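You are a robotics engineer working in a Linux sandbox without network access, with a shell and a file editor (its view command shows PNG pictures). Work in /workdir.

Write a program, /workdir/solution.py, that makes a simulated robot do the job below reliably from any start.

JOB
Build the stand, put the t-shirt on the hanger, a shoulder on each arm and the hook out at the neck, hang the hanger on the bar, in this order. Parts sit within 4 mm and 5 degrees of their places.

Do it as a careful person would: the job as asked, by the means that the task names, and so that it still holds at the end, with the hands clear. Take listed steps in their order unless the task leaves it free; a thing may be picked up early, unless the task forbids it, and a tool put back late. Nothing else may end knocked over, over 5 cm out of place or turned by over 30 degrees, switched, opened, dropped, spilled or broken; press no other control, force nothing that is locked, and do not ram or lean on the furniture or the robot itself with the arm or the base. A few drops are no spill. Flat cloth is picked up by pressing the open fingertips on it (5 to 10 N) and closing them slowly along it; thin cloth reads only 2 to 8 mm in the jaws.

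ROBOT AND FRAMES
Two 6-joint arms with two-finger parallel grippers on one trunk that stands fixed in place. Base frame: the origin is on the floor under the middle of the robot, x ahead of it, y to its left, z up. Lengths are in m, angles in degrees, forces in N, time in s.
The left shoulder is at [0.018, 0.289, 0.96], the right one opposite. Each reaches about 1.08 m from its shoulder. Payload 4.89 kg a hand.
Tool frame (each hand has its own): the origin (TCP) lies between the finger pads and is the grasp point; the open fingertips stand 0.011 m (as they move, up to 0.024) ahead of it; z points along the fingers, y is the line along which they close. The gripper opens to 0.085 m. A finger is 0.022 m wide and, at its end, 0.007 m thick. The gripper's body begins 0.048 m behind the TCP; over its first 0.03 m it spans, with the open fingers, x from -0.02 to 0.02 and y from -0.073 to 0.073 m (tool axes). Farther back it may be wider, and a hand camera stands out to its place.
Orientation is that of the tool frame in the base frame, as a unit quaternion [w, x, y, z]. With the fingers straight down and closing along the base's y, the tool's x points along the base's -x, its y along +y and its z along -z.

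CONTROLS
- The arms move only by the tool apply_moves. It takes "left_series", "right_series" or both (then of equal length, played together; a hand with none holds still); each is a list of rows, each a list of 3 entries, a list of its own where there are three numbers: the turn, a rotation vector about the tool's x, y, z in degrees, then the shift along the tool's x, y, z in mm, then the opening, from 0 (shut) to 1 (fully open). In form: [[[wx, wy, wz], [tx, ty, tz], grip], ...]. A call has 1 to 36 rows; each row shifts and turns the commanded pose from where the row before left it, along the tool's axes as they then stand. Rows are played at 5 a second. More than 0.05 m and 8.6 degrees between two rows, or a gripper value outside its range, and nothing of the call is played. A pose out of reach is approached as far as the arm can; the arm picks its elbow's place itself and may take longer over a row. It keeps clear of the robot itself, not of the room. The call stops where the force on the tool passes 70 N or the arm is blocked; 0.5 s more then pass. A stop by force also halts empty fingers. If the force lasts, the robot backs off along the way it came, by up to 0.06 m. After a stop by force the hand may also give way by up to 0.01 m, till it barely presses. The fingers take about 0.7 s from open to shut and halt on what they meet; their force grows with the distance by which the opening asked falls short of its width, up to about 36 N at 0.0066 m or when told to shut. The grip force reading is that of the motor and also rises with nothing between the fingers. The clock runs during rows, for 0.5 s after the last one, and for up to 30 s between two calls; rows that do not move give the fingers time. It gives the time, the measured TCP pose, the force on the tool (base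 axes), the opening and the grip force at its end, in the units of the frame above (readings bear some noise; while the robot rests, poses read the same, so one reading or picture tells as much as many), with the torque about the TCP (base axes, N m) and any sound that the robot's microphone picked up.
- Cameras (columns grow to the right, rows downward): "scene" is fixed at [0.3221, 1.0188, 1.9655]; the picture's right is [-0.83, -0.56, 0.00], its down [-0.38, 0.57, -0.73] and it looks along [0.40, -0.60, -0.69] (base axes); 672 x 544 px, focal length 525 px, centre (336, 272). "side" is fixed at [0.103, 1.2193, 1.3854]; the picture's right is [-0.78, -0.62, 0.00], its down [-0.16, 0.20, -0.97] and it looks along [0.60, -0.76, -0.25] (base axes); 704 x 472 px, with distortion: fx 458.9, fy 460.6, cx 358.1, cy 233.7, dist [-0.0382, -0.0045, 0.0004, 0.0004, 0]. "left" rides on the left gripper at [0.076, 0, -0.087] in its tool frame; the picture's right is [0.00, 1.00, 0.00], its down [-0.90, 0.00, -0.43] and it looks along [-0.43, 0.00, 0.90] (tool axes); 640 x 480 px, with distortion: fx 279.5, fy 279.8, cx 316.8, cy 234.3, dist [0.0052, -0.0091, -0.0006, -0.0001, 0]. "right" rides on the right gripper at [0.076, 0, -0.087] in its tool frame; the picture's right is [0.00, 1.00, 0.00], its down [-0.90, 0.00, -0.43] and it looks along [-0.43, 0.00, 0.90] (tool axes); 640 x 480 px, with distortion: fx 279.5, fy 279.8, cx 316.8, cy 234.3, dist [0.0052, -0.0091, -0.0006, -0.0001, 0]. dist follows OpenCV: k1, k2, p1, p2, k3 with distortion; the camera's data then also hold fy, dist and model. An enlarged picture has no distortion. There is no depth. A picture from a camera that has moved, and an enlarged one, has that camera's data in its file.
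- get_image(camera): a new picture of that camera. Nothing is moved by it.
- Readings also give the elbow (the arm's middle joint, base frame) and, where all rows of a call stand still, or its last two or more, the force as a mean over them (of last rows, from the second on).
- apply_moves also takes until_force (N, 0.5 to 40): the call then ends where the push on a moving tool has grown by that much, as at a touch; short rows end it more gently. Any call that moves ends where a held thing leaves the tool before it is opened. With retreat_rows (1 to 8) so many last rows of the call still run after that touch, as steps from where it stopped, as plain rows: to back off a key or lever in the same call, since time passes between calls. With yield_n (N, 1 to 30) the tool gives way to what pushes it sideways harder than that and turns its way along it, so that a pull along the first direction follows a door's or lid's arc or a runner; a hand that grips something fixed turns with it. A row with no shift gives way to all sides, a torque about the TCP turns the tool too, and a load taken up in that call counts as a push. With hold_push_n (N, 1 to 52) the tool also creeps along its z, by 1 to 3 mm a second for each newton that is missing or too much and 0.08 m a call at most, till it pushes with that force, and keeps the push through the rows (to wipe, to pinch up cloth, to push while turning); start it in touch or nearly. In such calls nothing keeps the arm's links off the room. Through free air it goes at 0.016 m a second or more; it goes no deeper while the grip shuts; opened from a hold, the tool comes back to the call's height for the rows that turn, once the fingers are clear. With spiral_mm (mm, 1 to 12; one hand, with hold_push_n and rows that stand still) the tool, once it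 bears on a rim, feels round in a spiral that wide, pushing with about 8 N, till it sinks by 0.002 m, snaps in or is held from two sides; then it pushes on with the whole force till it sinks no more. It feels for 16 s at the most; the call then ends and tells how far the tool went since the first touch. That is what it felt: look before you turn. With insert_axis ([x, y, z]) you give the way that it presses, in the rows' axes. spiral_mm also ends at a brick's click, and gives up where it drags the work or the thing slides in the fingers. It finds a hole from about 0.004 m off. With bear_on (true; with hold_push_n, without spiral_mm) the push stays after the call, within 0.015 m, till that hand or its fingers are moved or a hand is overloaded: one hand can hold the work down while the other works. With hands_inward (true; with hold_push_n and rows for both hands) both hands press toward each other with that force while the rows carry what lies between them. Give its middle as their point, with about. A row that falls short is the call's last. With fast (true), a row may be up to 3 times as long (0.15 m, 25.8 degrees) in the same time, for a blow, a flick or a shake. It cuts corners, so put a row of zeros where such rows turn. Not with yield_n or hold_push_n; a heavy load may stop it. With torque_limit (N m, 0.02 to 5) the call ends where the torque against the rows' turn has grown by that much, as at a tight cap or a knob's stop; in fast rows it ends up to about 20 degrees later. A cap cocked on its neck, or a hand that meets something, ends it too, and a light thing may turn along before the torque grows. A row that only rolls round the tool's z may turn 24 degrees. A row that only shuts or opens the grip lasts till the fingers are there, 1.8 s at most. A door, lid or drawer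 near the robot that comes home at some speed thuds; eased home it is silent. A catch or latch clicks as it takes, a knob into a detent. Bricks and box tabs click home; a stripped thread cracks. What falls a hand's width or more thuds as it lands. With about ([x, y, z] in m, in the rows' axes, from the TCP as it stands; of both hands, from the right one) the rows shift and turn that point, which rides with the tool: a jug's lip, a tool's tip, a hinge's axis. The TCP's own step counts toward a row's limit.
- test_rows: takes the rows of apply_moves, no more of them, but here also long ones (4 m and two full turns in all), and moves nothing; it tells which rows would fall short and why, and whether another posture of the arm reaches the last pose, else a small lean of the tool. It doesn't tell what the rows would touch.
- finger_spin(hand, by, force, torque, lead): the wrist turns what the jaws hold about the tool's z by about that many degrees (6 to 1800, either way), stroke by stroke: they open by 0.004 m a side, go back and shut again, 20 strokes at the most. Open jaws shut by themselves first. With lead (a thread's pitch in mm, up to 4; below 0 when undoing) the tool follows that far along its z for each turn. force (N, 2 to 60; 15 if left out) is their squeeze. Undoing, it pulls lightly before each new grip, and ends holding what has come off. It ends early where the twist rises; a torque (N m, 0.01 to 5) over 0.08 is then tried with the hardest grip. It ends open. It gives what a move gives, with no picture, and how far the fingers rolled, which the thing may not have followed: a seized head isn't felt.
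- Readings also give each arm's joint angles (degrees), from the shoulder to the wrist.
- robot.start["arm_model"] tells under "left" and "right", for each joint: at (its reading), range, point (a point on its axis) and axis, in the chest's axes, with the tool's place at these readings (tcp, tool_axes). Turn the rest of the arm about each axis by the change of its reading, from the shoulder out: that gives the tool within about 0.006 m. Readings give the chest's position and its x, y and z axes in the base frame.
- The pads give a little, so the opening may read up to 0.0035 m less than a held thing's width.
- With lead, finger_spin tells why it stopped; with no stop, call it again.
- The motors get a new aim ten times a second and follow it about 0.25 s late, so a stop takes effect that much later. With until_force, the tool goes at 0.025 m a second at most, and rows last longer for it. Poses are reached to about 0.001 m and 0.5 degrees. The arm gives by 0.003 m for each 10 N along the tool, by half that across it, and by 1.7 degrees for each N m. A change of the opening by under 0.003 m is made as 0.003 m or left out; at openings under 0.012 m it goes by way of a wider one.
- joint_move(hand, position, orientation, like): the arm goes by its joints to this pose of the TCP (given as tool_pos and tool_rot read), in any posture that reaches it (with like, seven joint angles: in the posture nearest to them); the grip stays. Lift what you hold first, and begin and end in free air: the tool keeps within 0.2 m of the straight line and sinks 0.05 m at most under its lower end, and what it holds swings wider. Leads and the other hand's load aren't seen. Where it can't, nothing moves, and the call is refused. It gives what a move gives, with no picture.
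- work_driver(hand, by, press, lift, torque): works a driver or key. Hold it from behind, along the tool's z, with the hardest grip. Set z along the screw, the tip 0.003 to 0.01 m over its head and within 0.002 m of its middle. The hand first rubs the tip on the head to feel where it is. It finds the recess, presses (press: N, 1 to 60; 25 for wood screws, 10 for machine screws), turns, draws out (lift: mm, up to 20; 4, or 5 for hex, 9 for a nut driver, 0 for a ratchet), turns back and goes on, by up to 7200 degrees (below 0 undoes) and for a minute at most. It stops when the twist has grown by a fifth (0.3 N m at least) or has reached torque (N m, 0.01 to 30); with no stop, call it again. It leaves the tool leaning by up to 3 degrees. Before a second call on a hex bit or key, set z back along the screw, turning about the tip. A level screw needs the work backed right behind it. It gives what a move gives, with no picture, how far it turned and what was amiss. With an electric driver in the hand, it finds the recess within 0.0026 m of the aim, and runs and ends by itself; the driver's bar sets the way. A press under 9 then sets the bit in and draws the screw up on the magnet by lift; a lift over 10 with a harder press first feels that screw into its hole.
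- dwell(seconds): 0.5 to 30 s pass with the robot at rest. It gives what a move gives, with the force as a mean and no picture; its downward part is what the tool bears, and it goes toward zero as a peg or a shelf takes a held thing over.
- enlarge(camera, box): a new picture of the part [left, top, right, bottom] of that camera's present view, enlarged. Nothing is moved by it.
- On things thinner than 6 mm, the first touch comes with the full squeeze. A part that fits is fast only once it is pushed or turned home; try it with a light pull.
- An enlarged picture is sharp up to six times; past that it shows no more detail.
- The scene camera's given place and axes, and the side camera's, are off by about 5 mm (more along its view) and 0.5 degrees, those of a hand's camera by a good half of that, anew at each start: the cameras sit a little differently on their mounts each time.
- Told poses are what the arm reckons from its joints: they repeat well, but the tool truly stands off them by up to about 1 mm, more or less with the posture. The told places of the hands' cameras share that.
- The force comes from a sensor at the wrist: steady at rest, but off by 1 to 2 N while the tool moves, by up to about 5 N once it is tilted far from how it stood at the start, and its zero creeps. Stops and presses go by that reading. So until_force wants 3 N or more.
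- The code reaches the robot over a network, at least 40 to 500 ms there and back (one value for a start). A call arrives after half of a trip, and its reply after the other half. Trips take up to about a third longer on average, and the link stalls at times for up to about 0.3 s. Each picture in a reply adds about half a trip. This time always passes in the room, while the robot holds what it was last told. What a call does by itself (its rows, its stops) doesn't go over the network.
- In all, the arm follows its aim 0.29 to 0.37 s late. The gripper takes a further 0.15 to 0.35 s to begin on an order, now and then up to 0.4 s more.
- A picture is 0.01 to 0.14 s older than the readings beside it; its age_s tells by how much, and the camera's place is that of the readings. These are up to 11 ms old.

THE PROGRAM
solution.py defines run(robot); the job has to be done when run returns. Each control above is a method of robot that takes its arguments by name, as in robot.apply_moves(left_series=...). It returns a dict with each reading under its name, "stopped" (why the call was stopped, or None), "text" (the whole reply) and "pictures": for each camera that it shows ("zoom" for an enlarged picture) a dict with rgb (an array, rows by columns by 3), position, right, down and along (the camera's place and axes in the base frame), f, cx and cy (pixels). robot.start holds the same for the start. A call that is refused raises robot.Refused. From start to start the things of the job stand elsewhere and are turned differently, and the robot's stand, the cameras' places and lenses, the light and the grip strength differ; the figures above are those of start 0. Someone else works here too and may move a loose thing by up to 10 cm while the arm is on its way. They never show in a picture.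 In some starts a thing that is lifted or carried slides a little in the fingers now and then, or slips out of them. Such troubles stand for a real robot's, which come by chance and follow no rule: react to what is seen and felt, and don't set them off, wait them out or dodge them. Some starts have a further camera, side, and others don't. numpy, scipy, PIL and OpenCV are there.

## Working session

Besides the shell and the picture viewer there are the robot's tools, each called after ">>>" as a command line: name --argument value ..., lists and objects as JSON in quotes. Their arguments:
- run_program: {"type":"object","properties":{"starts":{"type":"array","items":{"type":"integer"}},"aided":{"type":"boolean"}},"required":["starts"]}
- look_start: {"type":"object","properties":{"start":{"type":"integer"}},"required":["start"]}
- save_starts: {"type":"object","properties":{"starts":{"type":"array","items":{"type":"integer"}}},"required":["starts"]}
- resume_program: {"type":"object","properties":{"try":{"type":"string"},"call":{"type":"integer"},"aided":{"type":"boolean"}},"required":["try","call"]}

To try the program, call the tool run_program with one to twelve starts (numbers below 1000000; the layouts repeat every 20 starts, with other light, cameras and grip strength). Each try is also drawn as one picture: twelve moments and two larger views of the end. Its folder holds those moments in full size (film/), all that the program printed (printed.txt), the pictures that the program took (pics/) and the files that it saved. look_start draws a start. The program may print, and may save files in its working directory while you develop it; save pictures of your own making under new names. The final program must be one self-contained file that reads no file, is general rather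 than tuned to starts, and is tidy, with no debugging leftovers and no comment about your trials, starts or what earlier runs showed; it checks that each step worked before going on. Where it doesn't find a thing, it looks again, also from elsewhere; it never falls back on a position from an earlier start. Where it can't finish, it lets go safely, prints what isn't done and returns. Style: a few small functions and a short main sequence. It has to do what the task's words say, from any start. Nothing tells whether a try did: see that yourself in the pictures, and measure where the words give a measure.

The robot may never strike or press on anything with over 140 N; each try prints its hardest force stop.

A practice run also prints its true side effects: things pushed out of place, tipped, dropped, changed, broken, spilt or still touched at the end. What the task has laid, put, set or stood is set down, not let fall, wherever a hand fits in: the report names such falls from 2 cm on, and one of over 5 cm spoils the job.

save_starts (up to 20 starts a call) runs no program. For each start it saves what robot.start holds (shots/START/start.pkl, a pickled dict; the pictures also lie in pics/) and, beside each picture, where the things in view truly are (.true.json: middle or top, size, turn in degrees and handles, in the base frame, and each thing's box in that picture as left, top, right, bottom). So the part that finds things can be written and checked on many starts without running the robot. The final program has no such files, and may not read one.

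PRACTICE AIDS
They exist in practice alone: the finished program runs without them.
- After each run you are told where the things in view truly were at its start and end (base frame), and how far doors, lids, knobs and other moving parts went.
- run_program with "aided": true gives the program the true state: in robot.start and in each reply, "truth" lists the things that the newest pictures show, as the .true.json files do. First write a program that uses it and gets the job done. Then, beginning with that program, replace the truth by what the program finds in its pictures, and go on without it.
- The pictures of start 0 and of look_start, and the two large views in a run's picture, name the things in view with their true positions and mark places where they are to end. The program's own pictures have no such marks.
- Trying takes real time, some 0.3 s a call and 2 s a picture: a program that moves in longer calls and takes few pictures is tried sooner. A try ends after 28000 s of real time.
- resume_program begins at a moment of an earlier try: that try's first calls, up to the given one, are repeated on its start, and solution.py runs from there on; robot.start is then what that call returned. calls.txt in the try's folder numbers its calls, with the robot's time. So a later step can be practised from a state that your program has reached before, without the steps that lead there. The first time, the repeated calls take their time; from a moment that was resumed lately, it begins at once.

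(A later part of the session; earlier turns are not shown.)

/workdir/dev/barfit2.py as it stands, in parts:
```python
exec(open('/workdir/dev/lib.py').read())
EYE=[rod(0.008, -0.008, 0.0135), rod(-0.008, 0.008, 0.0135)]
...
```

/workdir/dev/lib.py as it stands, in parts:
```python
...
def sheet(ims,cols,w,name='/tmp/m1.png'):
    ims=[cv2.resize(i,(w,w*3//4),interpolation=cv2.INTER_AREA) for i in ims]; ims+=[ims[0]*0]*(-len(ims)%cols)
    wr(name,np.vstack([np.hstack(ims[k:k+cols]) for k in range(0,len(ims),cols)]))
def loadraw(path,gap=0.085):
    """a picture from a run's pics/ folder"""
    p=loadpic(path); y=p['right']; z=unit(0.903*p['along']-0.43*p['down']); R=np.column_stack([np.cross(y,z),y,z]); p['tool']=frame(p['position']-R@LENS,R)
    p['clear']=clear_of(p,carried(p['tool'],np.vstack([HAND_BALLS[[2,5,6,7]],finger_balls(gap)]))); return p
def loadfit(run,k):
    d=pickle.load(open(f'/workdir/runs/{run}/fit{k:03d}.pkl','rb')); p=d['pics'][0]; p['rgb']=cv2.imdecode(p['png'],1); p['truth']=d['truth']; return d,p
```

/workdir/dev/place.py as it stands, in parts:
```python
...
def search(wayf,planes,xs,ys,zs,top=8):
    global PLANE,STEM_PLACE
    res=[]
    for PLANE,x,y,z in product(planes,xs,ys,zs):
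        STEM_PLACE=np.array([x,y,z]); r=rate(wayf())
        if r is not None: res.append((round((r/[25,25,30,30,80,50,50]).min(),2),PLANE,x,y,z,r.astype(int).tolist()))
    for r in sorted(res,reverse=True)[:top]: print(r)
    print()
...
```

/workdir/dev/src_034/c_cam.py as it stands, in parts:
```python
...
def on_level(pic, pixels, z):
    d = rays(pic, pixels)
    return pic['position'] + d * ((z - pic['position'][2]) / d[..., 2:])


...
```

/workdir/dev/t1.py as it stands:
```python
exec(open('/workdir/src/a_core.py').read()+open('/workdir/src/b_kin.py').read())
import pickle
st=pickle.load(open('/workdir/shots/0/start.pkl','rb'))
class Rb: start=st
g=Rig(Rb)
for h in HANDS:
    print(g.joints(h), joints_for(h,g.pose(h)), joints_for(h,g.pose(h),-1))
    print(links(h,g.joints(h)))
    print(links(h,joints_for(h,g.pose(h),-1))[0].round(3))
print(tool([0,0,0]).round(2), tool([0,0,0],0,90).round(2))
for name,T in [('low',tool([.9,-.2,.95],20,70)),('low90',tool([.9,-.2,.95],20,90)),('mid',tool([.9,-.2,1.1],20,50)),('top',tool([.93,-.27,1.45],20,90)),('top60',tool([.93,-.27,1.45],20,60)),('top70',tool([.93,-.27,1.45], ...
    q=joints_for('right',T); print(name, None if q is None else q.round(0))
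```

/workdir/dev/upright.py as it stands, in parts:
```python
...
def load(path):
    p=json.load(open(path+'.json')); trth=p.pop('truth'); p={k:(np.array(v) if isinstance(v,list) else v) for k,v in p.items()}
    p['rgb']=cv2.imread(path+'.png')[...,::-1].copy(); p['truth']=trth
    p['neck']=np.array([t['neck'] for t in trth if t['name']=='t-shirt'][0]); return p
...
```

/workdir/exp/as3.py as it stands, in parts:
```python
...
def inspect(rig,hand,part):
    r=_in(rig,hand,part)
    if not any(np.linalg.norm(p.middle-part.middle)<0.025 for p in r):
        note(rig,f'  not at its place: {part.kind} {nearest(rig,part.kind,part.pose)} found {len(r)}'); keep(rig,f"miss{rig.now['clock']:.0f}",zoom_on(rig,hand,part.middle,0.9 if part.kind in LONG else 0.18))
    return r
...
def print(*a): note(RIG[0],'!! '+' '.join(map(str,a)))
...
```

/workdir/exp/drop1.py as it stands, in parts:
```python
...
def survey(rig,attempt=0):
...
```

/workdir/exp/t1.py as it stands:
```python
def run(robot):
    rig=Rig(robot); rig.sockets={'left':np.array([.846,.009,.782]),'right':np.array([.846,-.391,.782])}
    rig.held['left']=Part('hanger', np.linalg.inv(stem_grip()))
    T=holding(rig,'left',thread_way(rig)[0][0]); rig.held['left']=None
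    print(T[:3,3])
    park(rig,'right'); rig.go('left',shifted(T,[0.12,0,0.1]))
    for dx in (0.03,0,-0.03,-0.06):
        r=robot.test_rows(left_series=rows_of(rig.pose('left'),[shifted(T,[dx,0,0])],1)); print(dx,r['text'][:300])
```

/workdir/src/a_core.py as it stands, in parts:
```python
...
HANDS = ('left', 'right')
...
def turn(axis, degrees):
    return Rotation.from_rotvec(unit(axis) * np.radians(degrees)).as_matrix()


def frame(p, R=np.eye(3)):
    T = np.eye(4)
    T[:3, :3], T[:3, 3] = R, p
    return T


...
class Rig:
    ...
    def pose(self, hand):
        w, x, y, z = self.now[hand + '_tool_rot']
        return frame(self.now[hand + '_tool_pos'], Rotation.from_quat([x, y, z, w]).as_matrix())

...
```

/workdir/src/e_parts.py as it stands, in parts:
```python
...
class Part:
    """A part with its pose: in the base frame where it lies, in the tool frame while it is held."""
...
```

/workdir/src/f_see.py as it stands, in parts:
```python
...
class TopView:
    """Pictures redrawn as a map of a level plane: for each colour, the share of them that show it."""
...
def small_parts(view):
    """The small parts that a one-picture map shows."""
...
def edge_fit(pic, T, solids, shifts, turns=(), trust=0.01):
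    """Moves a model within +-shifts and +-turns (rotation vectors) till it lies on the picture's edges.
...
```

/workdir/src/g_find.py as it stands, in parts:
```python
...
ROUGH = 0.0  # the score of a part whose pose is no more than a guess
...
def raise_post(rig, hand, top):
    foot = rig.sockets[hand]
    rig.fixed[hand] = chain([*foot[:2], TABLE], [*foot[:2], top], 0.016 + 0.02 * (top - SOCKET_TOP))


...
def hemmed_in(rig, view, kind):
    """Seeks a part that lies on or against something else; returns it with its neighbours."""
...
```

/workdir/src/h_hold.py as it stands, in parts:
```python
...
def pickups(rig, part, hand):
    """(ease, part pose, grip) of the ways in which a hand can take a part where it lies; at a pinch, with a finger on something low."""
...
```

```bash
cd /workdir; grep -h "heard: snap" runs/0[123]*/log.txt | sed 's/.*stop \(None\|stopped in row [0-9]*\).*/\1/' | sort | uniq -c; grep -ho "home z 1.4[23][0-9]* F \[[^]]*\]" runs/03[04]*/log.txt runs/02[89]*/log.txt | awk '{printf "%s %s; ", $3,$NF}' | cut -c1-1500; echo; grep -h -B1 "heard: snap" runs/03[04]*/log.txt runs/02[89]*/log.txt | grep pecks | awk '{printf "%s; ", $4}'
```

```text
      3 None
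      1 [03:53:47 t=1066.8] press 0.3:0/0 -1.1:1/0 -2.1:0/1 -3.1:0/0 -4.2:-0/1 -5.1:0/1 -5.9:-0/1 -6.5:0/1 -6.8:4/0 -7.0:5/0 -7.7:10/0 -8.1:15/0 -12.2:14/1 -12.5:16/1 -12.5:16/1 -13.0:20/1 -13.8:23/1['heard: snap']
      1 stopped in row 20
      1 stopped in row 21
     13 stopped in row 22
     22 stopped in row 23
      9 stopped in row 24
      3 stopped in row 25
      1 stopped in row 26
      1 stopped in row 27
      1 stopped in row 29
      1 stopped in row 4
1.4309 4.8]; 1.4242 6.7]; 1.4326 5.4]; 1.4314 2.6]; 1.4322 1.6]; 1.4336 5.9]; 1.4325 3.5]; 1.4298 -0.4]; 1.4315 0.7]; 1.4315 7.2]; 1.4320 1.3]; 1.4324 2.8]; 1.4319 2.7]; 1.4314 4.3]; 1.4336 3.6]; 1.4331 6.5]; 1.4327 3.6]; 1.4325 5.2]; 1.4325 ]; 1.4321 6.2]; 1.4322 5.7]; 1.4327 ]; 1.4295 2.3]; 1.4302 4.6]; 1.4304 1.9]; 1.4321 1.5]; 1.4324 2.2]; 1.4355 0.3]; 1.4329 ]; 1.4317 1.6]; 1.4328 9.4]; 1.4312 3.1]; 1.4314 4.6]; 1.4296 11.1]; 1.4317 2.4]; 1.4330 2.7]; 1.4310 1.6]; 

-6.4; -5.8; -6.0; -6.1; -6.0; -5.7; -6.5; -6.3; -5.8; -5.9; -6.5; -5.7; -5.8; -5.3; 1.8,1.6,1.6,-5.3; -5.7; -5.5; -5.7; -7.0; -6.1; -6.0; -6.0; -6.0; -5.4; -6.3; -5.6; -6.1; -5.9; -7.1; -5.5; -6.7; -5.5; -5.8; -6.5; -6.0; 1.1,-6.0; -5.7; 
```

```bash
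cd /workdir; cat src/k_hanger.py
```

```text
# ---------------------------------------------------------------- putting the shirt on the hanger

HOOK_BACK = np.array([-0.022, 0, 0.042])
FIRST_ARM = [rod(a, b, 0.0025) for line in (np.linspace([-0.168, 0, -0.1215], [-0.03, 0, -0.1215], 3),
                                            np.linspace([-0.17, 0, -0.087], [-0.048, 0, -0.037], 3)) for a, b in zip(line, line[1:])]
STRETCH_GIVE = 0.0006  # how far the two hands together give for each N between them
BARE_WIRE = 0.052  # how much of each arm shows in the neck of a shirt that sits evenly


def stem_grip(lean=0):
    """The pads are a little wider than the stem is long, so they sit on it askew."""
    along = turn(X, -lean) @ -Y
    return frame(0 * Z, turn(Y, -5)) @ aim(0.001 * Z - 0.006 * along, along, Z)


def stem_grips(rig, part):
    """(ease, pose, grip); the jaws may come down a little turned, and then turn the hanger to that pose."""
    room = Room(rig, 'left', gap=0.03, without=[part, 'shirt'])
    for lean, twist in product(range(0, 41, 2), (5, 2, 8, -1, 11, -4, 14)):
        P = part.pose @ frame(0 * Z, turn(Y, twist))
        T = above_table(P @ stem_grip(lean))
        q = joints_for('left', shifted(T, 0.09 * Z))
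        yield min(3.5 * room.ease(T, shifted(T, 0.09 * Z)), 0 if q is None else (q[2] - 12) / 12), P, np.linalg.inv(P) @ T


def find_hanger(rig, attempt):
    """Looks at the hanger from close by. It lies on its rest or, if it has slipped from the hand, on the table."""
    known = next((part for part in rig.loose if part.kind == 'hanger'), None)
    if not known:
        raise Failed('the hanger is not in sight')
    spot = placed(known.pose, [0.03 * attempt, 0, -0.04])
    pic = look_at(rig, 'left', spot, 0.6, from_above('left', spot, 0.36))
    levels = [HANGER_HEIGHT] + [TABLE + 0.003] * (rig.hanger_rest is not None)
    guesses = [known] + [part for z in levels for part in hangers(TopView([pic], [*spot[:2], z], (0.3, 0.36), 0.003))]
    score, P = max((edge_fit(pic, guess.pose, SOLIDS['hanger'], [0.02 * X, 0.02 * Y], [6 * Z]) for guess in guesses), key=lambda fit: fit[0])
    rig.loose[rig.loose.index(known)] = part = Part('hanger', P)
    if score < 0.3:
        raise Failed('the hanger is not where it was seen')
    return part


def fetch_hanger(rig, attempt):
    """Takes the hanger by its stem in the left hand. Only on its rest do the fingers reach far enough round the stem."""
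    part = find_hanger(rig, attempt)
    ease, *plan = easiest(stem_grips(rig, part))
    if not ease:
        raise Failed('the hanger is out of reach')
    clean = pick(rig, 'left', part, *plan)
    if rig.hanger_rest is None:
        rig.hanger_rest = plan[0]
    if not clean or part.pose[2, 3] < HANGER_HEIGHT - 0.01:
        put_hanger_back(rig)
        raise Failed('the left hand has no firm hold of the hanger')


def put_hanger_back(rig):
    T = holding(rig, 'left', rig.hanger_rest)
    travel(rig, 'left', shifted(T, 0.07 * Z))
    rig.go('left', T, step=0.005, options=dict(until_force=12))
    let_go(rig, 'left', 0.06 * Z)
    rig.loose.append(Part('hanger', rig.hanger_rest))


def square_grip(rig):
    """Leans the hook and the first arm's tip on the table, which turns the hanger till it stands square to the fingers."""
    rig.held['left'] = Part('hanger', np.linalg.inv(stem_grip()))
    T = holding(rig, 'left', frame([bench(rig)[0, 3], 0.6, TABLE + 0.026], turn(Z, 135) @ turn(X, 90) @ turn(X + Z, 25)))
    travel(rig, 'left', shifted(T, 0.08 * Z))
    rig.go('left', [T, T, shifted(T, 0.04 * Z)], step=0.01)


def measure_hanger(rig):
    """Finds, from the side, how far the hanger is tipped in the left hand."""
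    H = held_pose(rig, 'left')
    x, y, z = H[:3, :3].T
    score, H = edge_fit(rig.picture('right'), H, FIRST_ARM, [0.002 * y], [12 * x, 16 * z])
    if score > 0.5:
        rig.held['left'] = Part('hanger', np.linalg.inv(rig.pose('left')) @ H)


def holding(rig, hand, H):
    return H @ np.linalg.inv(rig.held[hand].pose)


def tension(rig):
    """How hard the collar pulls at the hanger."""
    return np.linalg.norm(rig.force('left')[:2])


def lead(rig, stances, **how):
    """Moves the hanger and the right hand through pairs of poses, and goes on after a stop if its force has passed.

    Returns how many of the pairs were reached."""
    corners = np.array([(held_pose(rig, 'left'), rig.pose('right'))] + stances)[..., :3, 3].reshape(-1, 6)
    reached, pinched = 0, has_cloth(rig, 'right')
    for _ in range(3):
        hanger, right = zip(*stances[reached:])
        if not rig.move(left=[holding(rig, 'left', H) for H in hanger], right=list(right), **how):
            return len(stances)
        if not holds(rig, 'left'):
            raise Failed('the hanger slipped')
        away = np.linalg.norm(corners - np.r_[held_pose(rig, 'left')[:3, 3], rig.pose('right')[:3, 3]], axis=1)
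        reached = np.argmin(away[:-1] + away[1:] - np.linalg.norm(np.diff(corners, axis=0), axis=1))
        if tension(rig) > 25 or pinched != has_cloth(rig, 'right'):
            break
    return reached


def level_hanger(rig, x, y, z, yaw):
    """The hanger lying level with its first tip at a point of the bench, pointing along `yaw`."""
    return bench(rig) @ frame([x, y, z], turn(Z, yaw + 180) @ turn(X, 90)) @ frame([0.184, 0, 0.104])


def raised_hanger(rig):
    return level_hanger(rig, 0.1, 0.27, 0.075, 76)


def stance(H, x, z, above, yaw, lean=52):
    """The hanger's pose, and the right hand's over its point (x, z), at `yaw` to the way in which the first arm points."""
    return H, tool(placed(H, [x, above, z]), yaw_of(-H[:3, 0]) + yaw, lean)


def thread_way(rig, y=0.047, z=0.044):
    """The first arm enters the neck at (y, z) and goes on into the sleeve; the collar is drawn taut along the second."""
    T, H = collar_up(rig), raised_hanger(rig)
    return [(level_hanger(rig, -0.05, 0.12, 0.05, 60), T),
            (level_hanger(rig, -0.05, y - 0.012, z, 33), T),
            (level_hanger(rig, 0.015, y, z, 36), T),
            (level_hanger(rig, 0.036, 0.066, z + 0.002, 43), shifted(T, (z - 0.038) * Z)),
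            (level_hanger(rig, 0.055, 0.09, 0.046, 50), shifted(T, [0.012, 0, 0.012])),
            stance(level_hanger(rig, 0.07, 0.16, 0.042, 65), -0.03, -0.13, 0.04, 28),
            stance(level_hanger(rig, 0.068, 0.26, 0.042, 78), 0.06, -0.125, 0.036, 18),
            stance(H, 0.11, -0.118, 0.033, 15), stance(H, 0.16, -0.118, 0.033, 8), stance(H, 0.162, -0.16, 0.027, -15)]


def stretch(rig, attempt):
    """Carries the taut collar round the end of the second arm, on a circle about the stem so that no finger touches the wire."""
    H, radius = raised_hanger(rig), 0.265 - 0.003 * attempt - STRETCH_GIVE * tension(rig)
    first = yaw_of((np.linalg.inv(H) @ rig.pose('right'))[::2, 3])
    way = [stance(H, *(radius - 0.003 * max(angle + 21, 0)) * heading(angle)[:2], 0.014 + 0.004 * attempt, -87.6 - angle)
           for angle in np.linspace(min(first, -22), -11, 10)]
    return has_cloth(rig, 'right') and lead(rig, way + [stance(H, 0.17, -0.03, 0.02, -75)], step=0.018, swing=7) >= len(way) - 1


def thread(rig):
    """Gets both of the hanger's arms in through the neck; if they don't go in, draws it out again."""
    travel(rig, 'left', holding(rig, 'left', thread_way(rig)[0][0]))
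    for way in (thread_way(rig), thread_way(rig, 0.051, 0.052), thread_way(rig, 0.043, 0.034)):
        measure_hanger(rig)
        reached = lead(rig, way, step=0.02)
        if reached == len(way) and tension(rig) > 7 and any(stretch(rig, attempt) for attempt in range(4)):
            return
        lead(rig, way[reached::-1], step=0.03)
        if not has_cloth(rig, 'right'):
            break
    raise Failed('the hanger does not go into the shirt')


def lift_shirt(rig):
    """Lifts the hanger with the collar held beside its stem, and dips the first arm so that the sleeve slides out along it."""
    H = raised_hanger(rig)
    beside = np.linalg.inv(H) @ stance(H, 0.06, -0.025, 0.028, -10, 63)[1]
    lifts = (H[:3, 3] + [-0.03, -0.07, 0.16], 75, 33), ([0.49, 0, 1.1], 85, 60), ([0.48, 0.02, 1.26], 88, 60), ([0.48, 0.03, 1.26], 88, 8)
    poses = [H] + [frame(p, turn(Z, yaw + 180) @ turn(X, 90) @ turn(Z, dip)) for p, yaw, dip in lifts]
    stances = [stance(H, 0.14, -0.03, 0.03, -70)] + [(P, P @ beside) for P in poses]
    for way, step in ((stances[:2], 0.02), (stances[2:-1], 0.045), (stances[-1:], 0.045)):
        if rest := way[lead(rig, way, step=step):]:
            rig.jaws('right', 0.2, 1)
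            if lead(rig, rest, step=step) < len(rest):
                raise Failed('the shirt is caught')
    rig.jaws('right', 0.2, 1)
    rig.go('right', rig.pose('right') @ frame(-0.08 * Z), step=0.03)


def pass_hanger(rig):
    """Passes the dressed hanger to the right hand, which takes the hook's back between its flat pads."""
    way = [held_pose(rig, 'left'), frame([0.52, 0.04, 1.3], turn(Z, -40) @ turn(X, 58)), frame([bench(rig)[0, 3], 0, 1.3], turn(Z, 20) @ turn(X, 50))]
    along = turn(Y, 20) @ X
    T = way[-1] @ aim(HOOK_BACK - 0.013 * along - 0.003 * Z, along, -Z)
    rig.move(step=0.048, swing=8.5, left=[holding(rig, 'left', H) for H in way],
             right=[tool([0.46, -0.22, 1.36], 70, 60), tool([0.48, -0.25, 1.33], 35, 65), shifted(T @ frame(-0.07 * Z), [0, -0.03, 0.02])])
    retry(rig, lambda rig, attempt: take_over(rig, 'right', T @ frame((0, 0.012, -0.012)[attempt] * Y)), 3)
    back_off(rig, 'left', 0.1)


def measure_hook(rig):
    """Finds how the hanger has slid and turned in the right hand."""
    P = held_pose(rig, 'right') @ frame(HOOK_BACK)
    x, y, z = P[:3, :3].T
    hook = [(a - HOOK_BACK, b - HOOK_BACK, r) for a, b, r in SOLIDS['hanger'][-9:]]
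    score, P = edge_fit(zoom_on(rig, 'left', placed(P, 0.02 * X), 0.14), P, hook, [0.005 * x, 0.006 * z], [12 * y, 15 * z])
    if score > 0.3:
        rig.held['right'] = Part('hanger', np.linalg.inv(rig.pose('right')) @ P @ frame(-HOOK_BACK))


def neck_offset(pic, H):
    """How far toward the second arm the neck sits, judged by the bare stretch of the first."""
    down, along = np.mgrid[-10:10, -88:89] / 500
    wire = np.interp(abs(along), *np.transpose(HANGER_ARM[:4])) - 0.04 * abs(along)
    covered = ndimage.binary_opening(cloth_on(pic, placed(H, np.stack([along, 0 * along, wire - down], -1)))[0], np.ones((7, 3)))
    if not (covered[:, :10].any() and covered[:, -10:].any()):
        raise Failed('the shirt does not sit on both arms of the hanger')
    return BARE_WIRE + along[0, covered[11] & (along[0] <= 0)].max(initial=-BARE_WIRE)


def sleeve_edge(pic, H):
    """How far out the cloth reaches just under the first arm."""
    z, x = np.mgrid[-82:-68, -120:-40] / 500
    return x[0, np.argmax(np.r_[cloth_on(pic, placed(H, np.stack([x, 0 * x, z], -1)))[0].mean(0)[:-1], 1] > 0.6)]


def centre_shirt(rig):
    """Holds the hanger upright and draws the near sleeve out till the neck sits evenly round the hook."""
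    H = frame([bench(rig)[0, 3], -0.17, 1.45], turn(Z, -5))
    view = sighting(H[:3, 3] - 0.06 * Z, 0.33, -65, 86, 0, 25)
    rig.move(right=holding(rig, 'right', H), left=view, step=0.048, swing=8.5, rest=2, grips={'left': 1})
    for pulls in range(5):
        measure_hook(rig)
        H, pic = held_pose(rig, 'right'), rig.picture('left')
        off = neck_offset(pic, H)
        if off < 0.018 or pulls == 4:
            break
        T = H @ tool([sleeve_edge(pic, H) + 0.02, 0, -0.152], -38, 88)
        rig.go('left', [shifted(T @ frame(-0.13 * Z), 0.06 * Y), T @ frame(-0.09 * Z), T], step=0.04)
        rig.jaws('left', 0, 1)
        way = [H @ tool([-0.21 - out, 0, z], -38, 88) for out, z in ((0, -0.15), (off, -0.12))]
        rig.go('left', way, step=0.005, options=dict(until_force=7))
        rig.jaws('left', 1, 1)
        rig.go('left', [shifted(rig.pose('left') @ frame(-0.06 * Z), 0.06 * Y), view], step=0.048)


def insert_hanger(rig, attempt):
    for look in range(3):
        if all(part.kind != 'hanger' for part in rig.loose):
            survey(rig, 2 - look)
    retry(rig, open_neck, 3)
    try:
        retry(rig, fetch_hanger, 4)
        square_grip(rig)
        thread(rig)
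    except Failed:
        if holds(rig, 'left'):
            put_hanger_back(rig)
        let_go(rig, 'right', [0, -0.08, 0.1])
        raise


def dress_hanger(rig):
    retry(rig, insert_hanger, 3)
    lift_shirt(rig)
    pass_hanger(rig)
    centre_shirt(rig)


# ---------------------------------------------------------------- hanging it up

def hanging_way(P):
    """The hanger's poses as its hook goes over a point of the bar."""
    return [P @ frame(0 * Z, turn(Y, -tilt)) @ frame(-np.array([x, 0, z])) for x, z, tilt in
            ((0.3, 0, 0), (0.06, 0.02, 10), (0.016, 0.023, 10), (0.005, 0.038, 10), (0.004, 0.052, 6), (-0.001, 0.0625, 0))]


def hang_up(rig):
    """Hooks the hanger over the bar, which the left hand steadies till the shirt hangs still."""
    B = retry(rig, lambda rig, attempt: hold_upright(rig, *measure_rail(rig)), 2)
    room = Room(rig, 'right', gap=0.03, load=NOTHING, without=['bar'])
    spots = (B @ frame(-off * Y, turn(Z, yaw)) for off in np.arange(0, 0.11, 0.02) for yaw in (5, 15, 25))
    way = hanging_way(choose(spots, lambda P: room.ease(*(holding(rig, 'right', H) for H in hanging_way(P))), 'the bar is out of reach'))
    for poses, step in ((way[:2], 0.025), (way[2:], 0.008)):
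        if rig.go('right', [holding(rig, 'right', H) for H in poses], step=step, swing=3, rest=2) or not holds(rig, 'right'):
            raise Failed('the hanger did not get to the bar')
    back_off(rig, 'right', 0.12)
    shirt = placed(way[-1], lattice((4, 0, 4), (0.05, 0, 0.05))[:, 0] - 0.32 * Z)
    rig.fixed['shirt'] = np.insert(shirt.reshape(-1, 3), 3, 0.05, axis=1)
    park(rig, 'right')
    back_off(rig, 'left')
    if cloth_on(rig.picture('scene'), shirt[:, -2:])[0].mean() < 0.3:
        raise Failed('the shirt is not seen under the bar')


# ---------------------------------------------------------------- the job

def lay_hanger_down(rig, hand):
    """Brings the hanger's lower wire to the table, with the hook as low as the hand can go."""
    room = Room(rig, hand, load=NOTHING, without=['shirt'])
    spots = (bench(rig) @ frame([0.04, 0, 0.012], turn(Z, yaw) @ turn(X, tilt)) @ frame(0.12 * Z) for tilt, yaw in product((75, 55, 40, 20), (80, 60)))
    T = choose((holding(rig, hand, H) for H in spots), room.ease, 'no room to lay the hanger down')
    travel(rig, hand, shifted(T, [-0.06, 0, 0.4]))
    rig.go(hand, T, step=0.02)


def empty_hands(rig):
    """Lowers whatever the hands hold to the table and lets go of it."""
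    for hand in sorted(HANDS, key=lambda hand: holds(rig, hand)):
        if holds(rig, hand):
            (lay_hanger_down if rig.held[hand].kind == 'hanger' else set_down)(rig, hand)
        back_off(rig, hand)
        park(rig, hand)


def run(robot):
    rig = Rig(robot)
    to_do = {'build the stand': build_stand, 'put the shirt on the hanger': dress_hanger, 'hang the hanger on the bar': hang_up,
             'set the loaded stand true': true_up}
    try:
        for name, step in list(to_do.items()):
            step(rig)
            del to_do[name]
        print('the job is done')
    except Failed as trouble:
        print(f'{trouble}; not done: {", ".join(to_do)}')
        with suppress(Failed):
            empty_hands(rig)
```

```bash
cd /workdir; python3 - <<'E'
exec(open('dev/lib.py').read())
ims=[]
for r in ('247','246','248','249','242'):
    fs=sorted(glob.glob(f'runs/035_start{r}/miss*.png'),key=lambda f:int(f.split('miss')[1][:-4])); print(r,[f.split('/')[-1][4:-4] for f in fs])
    for f in (fs[:1]+fs[-1:] if r!='247' else fs[:1]):
        im=cv2.imread(f)[...,::-1].copy(); im=cv2.resize(im,(640,480)); cv2.putText(im,f[14:],(5,25),0,0.8,(0,255,0),2); ims.append(im)
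sheet(ims,3,520)
E
```

```text
247 ['343', '349', '355', '361', '367', '398', '404', '410', '416', '422']
246 ['873', '910', '974', '1035', '1095']
248 ['149', '194']
249 ['879', '908', '944', '982', '1016', '1052', '1089', '1122']
242 ['312', '315', '361', '365', '368', '370', '548', '603', '634']
```

View /tmp/m1.png

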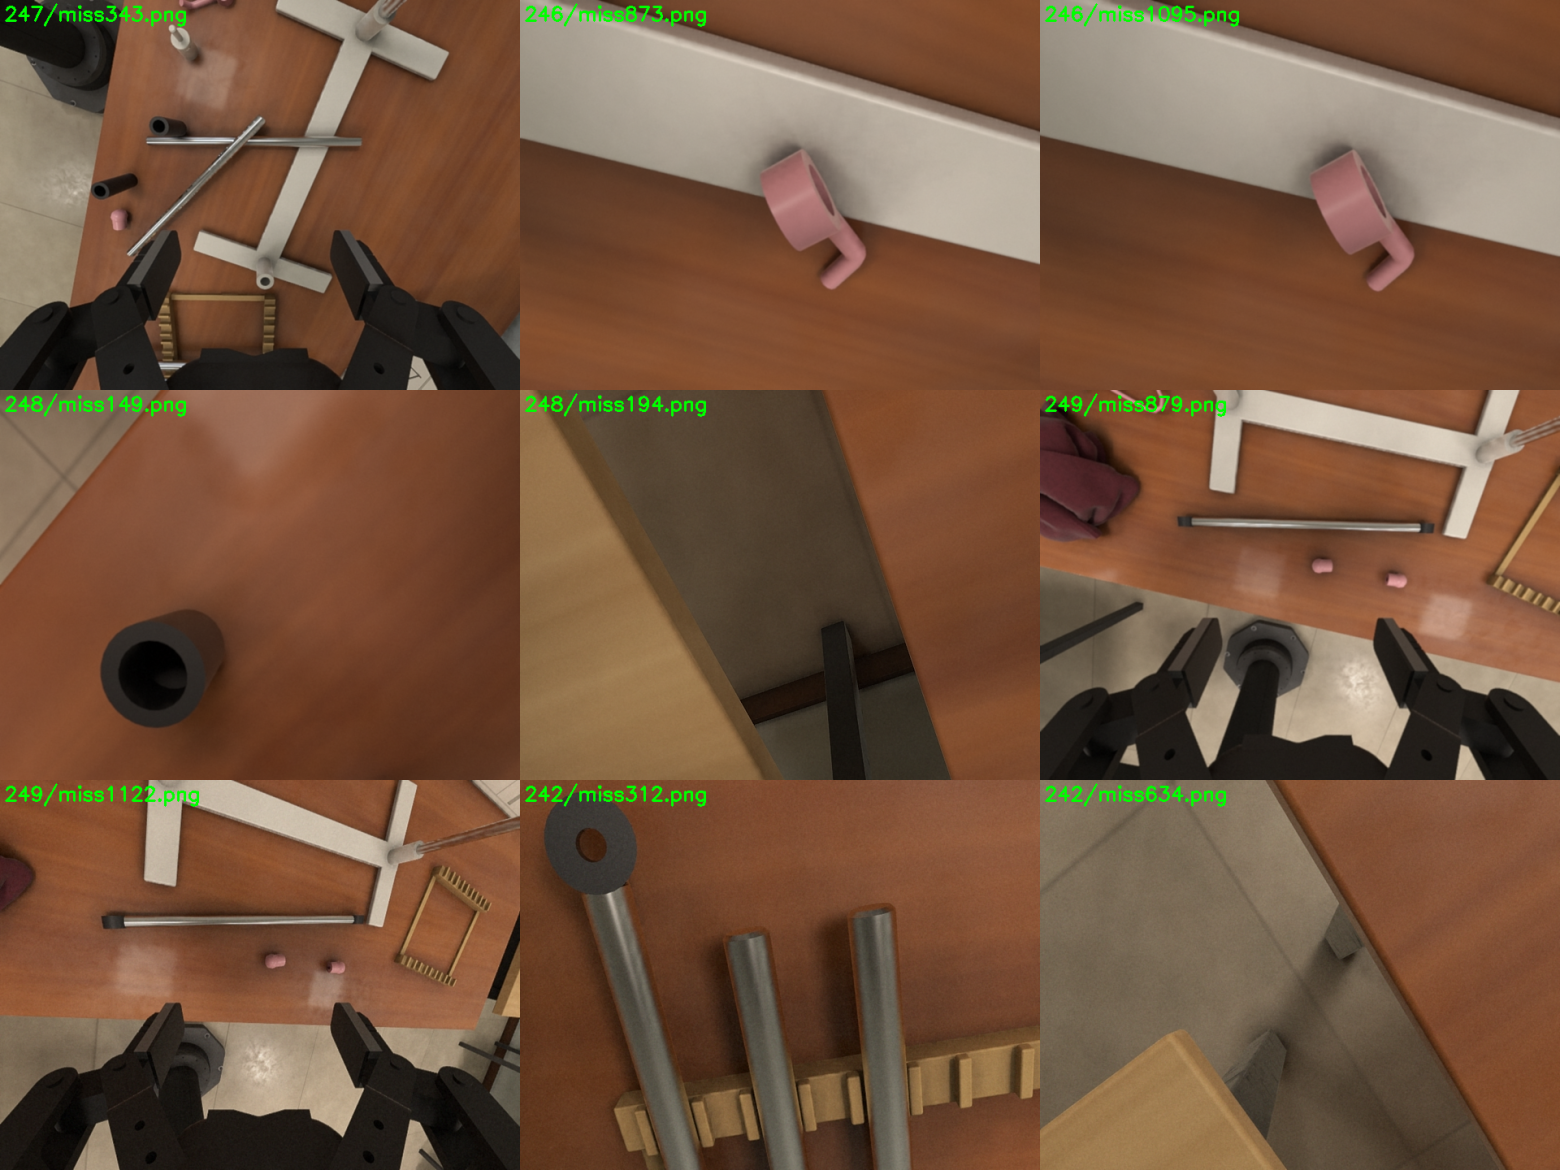

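```bash
cd /workdir; python3 - <<'E'
import glob,re
n=0
for f in sorted(glob.glob('runs/0*/log.txt')):
    L=open(f).read().splitlines(); last=None; prev=-99
    asm=any('== ' in l or 'DROP' in l for l in L); n+=asm
    for i,l in enumerate(L):
        m=re.search(r't=([\d.]+)\] pick (\w+) (\w+)',l)
        if m: last=m.groups()
        if ('left the tool' in l or 'slipped' in l) and asm:
            t=float(re.search(r't=([\d.]+)',l).group(1))
            if t-prev>5:
                r=re.search(r'row (\d+)',l); print(f[5:8],f[14:-8],t,last and (last[2],round(t-float(last[0]),1)),r and r.group(1),end=' | ')
            prev=t
print(n)
E
```

```text
024 24 612.5 ('hook', 2.3) 8 | 024 24 1137.9 ('bar', 173.0) 19 | 024 26 691.9 ('hook', 3.0) 10 | 025 24 511.1 ('hook', 84.3) 5 | 030 301 403.0 ('hook', 4.1) 17 | 034 312 482.2 ('hook', 3.8) 15 | 034 313 384.7 ('hook', 2.0) 6 | 034 314 270.4 ('joiner', 1.8) 6 | 034 315 520.6 ('head', 1.6) 5 | 034 319 816.6 ('bar', 82.4) 5 | 034 322 199.2 ('joiner', 2.5) 9 | 035 240 149.8 None 14 | 035 240 229.1 None 5 | 035 242 468.8 ('joiner', 80.5) 8 | 035 245 383.7 ('joiner', 1.6) 4 | 035 246 186.8 None 5 | 035 246 685.6 ('hook', 5.8) 26 | 58
```

```bash
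cd /workdir; cat /tmp/t1.py; ls runs/035_start248/pics | wc -l;  ls runs/035_start248/pics | tail -22 | tr '\n' ' '; awk '$2>491 && $2<660 && $3!="apply_moves"' runs/035_start248/calls.txt | awk '{printf "%s:%s%s ",$1,$2,substr($4,1,1)}' | sed 's/[0-9]*:[0-9.]*a //g'
```

```text
exec(open('dev/lib.py').read())
class R:
    held=dict.fromkeys(HANDS)
    def gap(s,h): return 0.08
    def joints(s,h): return np.array([-34,-20,116,112,79,-30.])
def test(run,kinds,start,miss):
    global overview
    d=f'runs/{run}/pics/'
    fs=[f for f in sorted(glob.glob(d+'*.png'),key=lambda f:int(f.split('/')[-1].split('_')[0])) if ('left' in f or 'right' in f) and int(f.split('/')[-1].split('_')[0])>=start]
    fs=[f for f in fs if (j:=json.load(open(f[:-4]+'.json')))['position'][2]>1.14 and abs(j['along'][2]+0.903)<0.01]
    rig=R(); rig.fixed={}; rig.sockets={}; rig.loose=[]
    def go(v,kind):
        pk=v.peak; S=[]
        def peak(*a): r=pk(*a); S.append(r); return r
        v.peak=peak; r=hemmed_in(rig,v,kind); s,T=S[0]
        return f"{s:.2f}{T[:2,3].round(3)}{yaw_of(T[:3,0]):.0f}"+''.join(p.kind[0] for p in r)
    for k in range(0,min(len(fs)-3,12),4):
        pics=[loadraw(f) for f in fs[k:k+4]]; overview=lambda *a:pics; survey(rig)
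        for kind in kinds:
            t0=time.time(); print(run,fs[k][-13:],kind,*[go(ground_of(p),kind) for p in pics],f'{time.time()-t0:.0f}s',flush=True)
    for f,kind in miss:
        p=loadpic(f'runs/{run}/{f}.png'); p['clear']=np.ones(p['rgb'].shape[:2],np.float32); spot=on_level(p,np.array(p['rgb'].shape[1::-1])/2,0.732)
        print(f,kind,go(TopView([p],spot,(0.1,0.1),0.0005),kind))
test('034_start312',['hook','knob'],250,[('miss506','hook'),('miss506','knob'),('miss532','hook')])
test('034_start322',['joiner','head'],120,[('pics/199_zoom','joiner'),('pics/158_zoom','joiner'),('pics/110_zoom','joiner'),('pics/110_zoom','head'),('pics/199_zoom','head')])
246
474_zoom.json 474_zoom.png 476_zoom.json 476_zoom.png 488_zoom.json 488_zoom.png 496_zoom.json 496_zoom.png 498_zoom.json 498_zoom.png 510_zoom.json 510_zoom.png 518_zoom.json 518_zoom.png 520_zoom.json 520_zoom.png 522_zoom.json 522_zoom.png 524_zoom.json 524_zoom.png 536_zoom.json 536_zoom.png 227:493.6g 229:495.9g 232:499.8g 234:503.0g 237:512.8e 239:516.1g 241:518.3g 244:522.3g 246:525.5g 249:535.3e 251:538.8g 253:541.2g 256:546.7g 258:549.7g 261:565.4e 263:568.7g 265:571.0g 268:576.5g 270:578.9g 273:593.6e 275:596.8g 277:599.1g 280:603.8g 282:607.0g 285:620.0e 287:622.5g 289:625.5g 292:630.8g 294:634.0g 297:648.6e 299:651.0g 301:654.0g 304:659.3g 
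```

```bash
cd /workdir; cat > dev/pl.py <<'E'
def piclist(run):
    """(time, path) of the pictures of a run"""
    ts=[float(l.split()[1]) for l in open(f'/workdir/runs/{run}/calls.txt') if l.split()[3] in('get_image','enlarge')]
    fs=sorted((f for f in glob.glob(f'/workdir/runs/{run}/pics/*.png') if not f.split('/')[-1].startswith('000')),key=lambda f:int(f.split('/')[-1].split('_')[0]))
    assert len(ts)==len(fs),(len(ts),len(fs))
    return list(zip(ts,fs))
def picat(run,t): return min(piclist(run),key=lambda x:abs(x[0]-t))[1]
def label(im,s,w=640):
    im=cv2.resize(np.ascontiguousarray(im),(w,w*3//4)); cv2.putText(im,s,(5,25),0,0.8,(0,255,0),2); return im
E
cat dev/pl.py >> dev/lib.py; python3 - <<'E'
exec(open('dev/lib.py').read())
ims=[]
for r,ts in (('248',(512.8,565.4,593.6)),('242',[t for t,f in piclist('035_start242') if 'zoom' in f and 350<t<640][::2]),('246',[t for t,f in piclist('035_start246') if 'zoom' in f and 1353<t<1420])):
    for t in ts:
        p=loadraw(picat('035_start'+r,t)); ims.append(label(p['rgb'],f'{r} {t}'))
print(len(ims)); sheet(ims,4,400)
E
```

```text
17
```

View /tmp/m1.png

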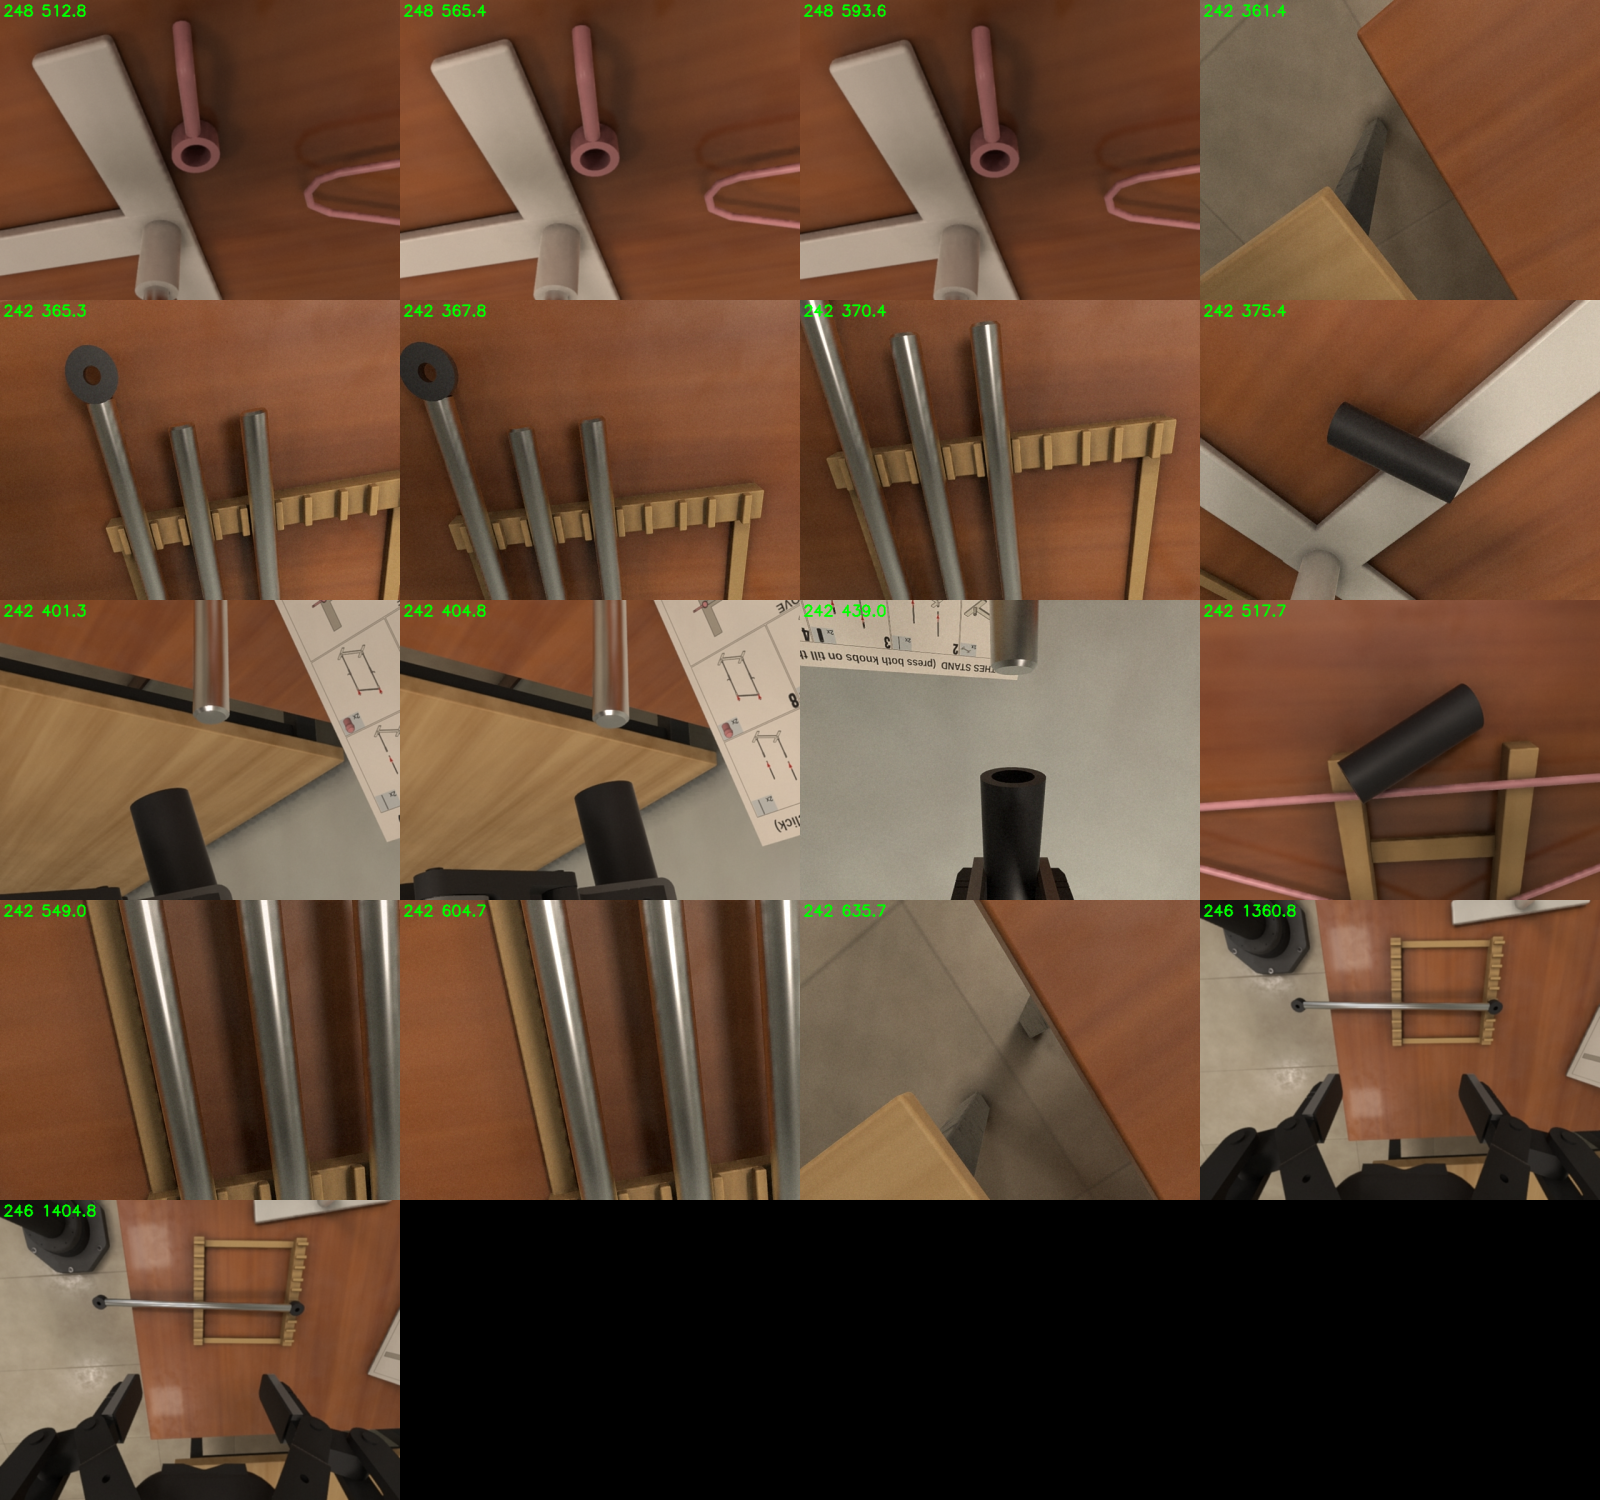

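```bash
cd /workdir; cat > /tmp/t2.py <<'E'
exec(open('dev/lib.py').read())
class R:
    held=dict.fromkeys(HANDS); misses=[]
    def gap(s,h): return 0.08
    def joints(s,h): return np.array([-34,-20,116,112,79,-30.])
def case(run,ts,tz,kind,tops):
    global overview,look_at
    run='035_start'+run; L=piclist(run); k=min(range(len(L)),key=lambda k:abs(L[k][0]-ts))
    rig=R(); rig.fixed={}; rig.sockets={}; rig.loose=[]
    pics=[loadraw(f) for t,f in L if t<=ts and 'zoom' not in f and 'scene' not in f][-4:]; overview=lambda *a:pics; survey(rig)
    for h,z in zip(HANDS,tops): raise_post(rig,h,z)
    print(run,rig.sockets,[(p.kind,p.middle.round(3),round(p.score,2)) for p in rig.loose if p.kind==kind])
    pic=loadraw(picat(run,tz)); spot=on_level(pic,np.array(pic['rgb'].shape[1::-1])/2,0.732)
    v=TopView([pic],[*spot[:2],0.735],(0.1,0.1),0.0005)
    print('  small',[(p.kind,p.middle.round(3),p.pose[2,:3].round(1),round(p.score,2)) for p in small_parts(v)],'hemmed',[(p.kind,p.middle.round(3)) for p in hemmed_in(rig,v,kind)])
    look_at=lambda *a:pic; rig.picture=lambda h:pic
    part=Part(kind,frame(spot),ROUGH); rig.loose.append(part)
    for part in inspect(rig,'left',part):
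        for h in HANDS:
            w=list(pickups(rig,part,h)); print('  ',h,len(w),max([x[0] for x in w],default=0))
    return rig,part,pic,v
if __name__=='__main__':
    case('246',839.1,873,'hook',(1.408,1.408)); case('248',505.1,512.8,'hook',(1.408,1.408)); case('242',512,517.7,'joiner',(1.108,1.067))
E
python3 /tmp/t2.py
```

```text
035_start246 {'left': array([0.9261, 0.1269, 0.782 ]), 'right': array([ 0.9679, -0.2709,  0.782 ])} []
  small [] hemmed []
035_start248 {'left': array([0.909 , 0.1639, 0.782 ]), 'right': array([ 0.895 , -0.2359,  0.782 ])} [('hook', array([0.845, 0.204, 0.731]), np.float64(0.89))]
  small [('hook', array([0.841, 0.203, 0.731]), array([ 0.1,  0. , -1. ]), np.float64(0.95))] hemmed [('hook', array([0.843, 0.202, 0.727]))]
   left 0 0
   right 0 0
035_start242 {'left': array([0.876 , 0.1579, 0.782 ]), 'right': array([ 0.862 , -0.2419,  0.782 ])} [('joiner', array([0.936, 0.389, 0.732]), np.float64(0.87))]
  small [('joiner', array([0.933, 0.39 , 0.732]), array([-1.,  0.,  0.]), np.float64(0.87))] hemmed [('joiner', array([0.932, 0.389, 0.732]))]
   left 0 0
   right 0 0
```

```bash
cd /workdir; cat > /tmp/reg5.py <<'E'
exec(open('dev/lib.py').read())
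for path in sorted(glob.glob('runs/03[45]_*/fit*.pkl')):
    d=pickle.load(open(path,'rb')); s=d['solids']
    if len(d['shifts'])!=2 or abs(np.linalg.norm(d['shifts'][0])-0.018)>1e-6: continue
    d,p=loadfit(path.split('/')[1],int(path[-7:-4])); out=[]
    for roll in (0,30,-30,60,-60,90):
        sc,R=edge_fit(p,d['T']@frame(0*X,turn(X,roll)),s,d['shifts'],d['turns']); D=np.linalg.inv(d['T'])@R; out.append(f'{sc:.2f}/{np.degrees(np.arctan2(D[2,1],D[1,1])):.0f}')
    print(path[14:17],*out,[t['tilt'] for t in d['truth'] or [] if t['name']=='top bar'])
E
python3 /tmp/reg5.py; cat dev/percept.py
```

```text
313 0.79/-13 0.33/26 0.78/-11 0.25/56 0.24/-81 0.45/95 []
314 0.82/-8 0.36/18 0.69/-13 0.33/65 0.27/-55 0.39/103 []
316 0.84/-10 0.36/15 0.80/-10 0.28/63 0.25/-70 0.36/103 []
317 0.86/-10 0.35/20 0.80/-11 0.29/61 0.28/-69 0.46/95 []
318 0.67/-7 0.34/14 0.59/-11 0.28/60 0.23/-69 0.33/79 []
319 0.82/-9 0.30/21 0.69/-12 0.25/60 0.25/-75 0.31/106 []
325 0.79/-8 0.36/19 0.65/-13 0.27/65 0.24/-66 0.32/102 []
328 0.78/-10 0.34/16 0.69/-12 0.24/62 0.23/-76 0.33/102 []
331 0.82/-12 0.34/15 0.79/-10 0.26/55 0.25/-77 0.30/106 []
240 0.80/-11 0.33/21 0.70/-14 0.27/63 0.24/-71 0.36/100 [11]
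241 0.87/-1 0.41/10 0.43/-14 0.25/75 0.23/-64 0.26/103 [1]
243 0.80/3 0.36/12 0.38/-12 0.23/65 0.21/-55 0.33/92 [0]
248 0.79/-15 0.34/20 0.73/-13 0.25/50 0.21/-78 0.43/93 [11]
249 0.36/-16 0.65/50 0.39/-45 0.95/57 0.52/-58 0.62/93 [56]
249 0.43/-5 0.48/49 0.47/-43 0.80/59 0.47/-51 0.52/94 [62]
250 0.39/-14 0.40/29 0.35/-14 0.41/43 0.78/-79 0.79/101 [79]
250 0.36/3 0.39/41 0.37/-36 0.38/58 0.57/-69 0.47/96 [64]
250 0.76/5 0.45/10 0.38/-15 0.24/66 0.23/-61 0.24/105 [4]
251 0.83/-11 0.35/22 0.83/-11 0.29/59 0.26/-79 0.38/97 [11]
"""rods and small parts on the saved pictures of runs, against the start's truth"""
import sys
src=sys.argv[1]
exec(open('/workdir/dev/lib.py').read().replace('/workdir/src/',f'/workdir/{src}/'))
MID={'joiner':[0,0,.038],'hook':[.025,0,.0115],'head':[0,0,.036],'knob':[0,0,.016],'tube':[0,0,.1675],'bar':[0,0,.008]}
def things(n):
    return list({(x['name'],tuple(x['centre'])):x for f in glob.glob(f'/workdir/shots/{n%20}/pics/*.true.json') for x in json.load(open(f))['things']}.values())
def err(p,th):
    c=placed(p.pose,MID[p.kind]); t=min((t for t in th if t['name']==NAMES[p.kind]),key=lambda t:np.linalg.norm(c-t['centre'])); return (c-t['centre'])*1000,t
mode=sys.argv[2]
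for d in [d for a in sys.argv[3:] for d in sorted(glob.glob(f'/workdir/runs/{a}'))]:
    n=int(d.split('start')[1]); th=things(n); out=[]
    if mode=='over':
        fs=sorted(f for f in glob.glob(d+'/pics/*.png') if ('left' in f or 'right' in f) and '000_' not in f)[:4]
        ps=distinct([q for f in fs for pic in [loadraw(f)] for q in rods(TopView([pic], [*pic['position'][:2], RACK_HEIGHT] + 0.2 * X, (0.45, 0.45), 0.003))])
        out=[f"{p.kind[0]}{e[0]:.0f},{e[1]:.0f}" for p in sorted(ps,key=lambda p:-p.middle[1]) for e in [err(p,th)[0]]]
    else:
        for f in sorted(glob.glob(d+'/pics/*zoom.json')):
            j=json.load(open(f)); pos=np.array(j['position'])
            if mode=='long' and j['f']<400 and j['along'][2]<-0.7 and pos[1]<-0.1 and pos[2]<1.2:
                p=loadraw(f[:-5]+'.png'); spot=on_level(p,[320,175],RACK_HEIGHT)
                ps=rods(TopView([p],spot,(0.33,0.33),0.002)); out.append('('+' '.join(f"{p.kind[0]}{e[0]:.0f},{e[1]:.0f}"+('!' if abs(e[2])>5 else '') for p in sorted(ps,key=lambda p:-p.middle[1]) for e in [err(p,th)[0]])+')')
            if mode=='small' and 700<j['f']<900 and pos[2]<1.0:
                p=loadpic(f[:-5]+'.png'); p['clear']=np.ones(p['rgb'].shape[:2],np.float32); spot=on_level(p,np.array(p['rgb'].shape[1::-1])/2,0.735)
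                ps=[q for q in small_parts(TopView([p],spot,(0.1,0.1),0.0005)) if q.kind in('hook','knob')]
                out+=[f"{q.kind[0]}{q.score*100:.0f}:{np.linalg.norm(e):.0f},{wrap(yaw_of(q.pose[:3,0] if q.kind=='hook' else -q.pose[:3,2])-t['yaw']):.0f}" for q in ps for e,t in [err(q,th)]]
    print(n,' '.join(out))
```

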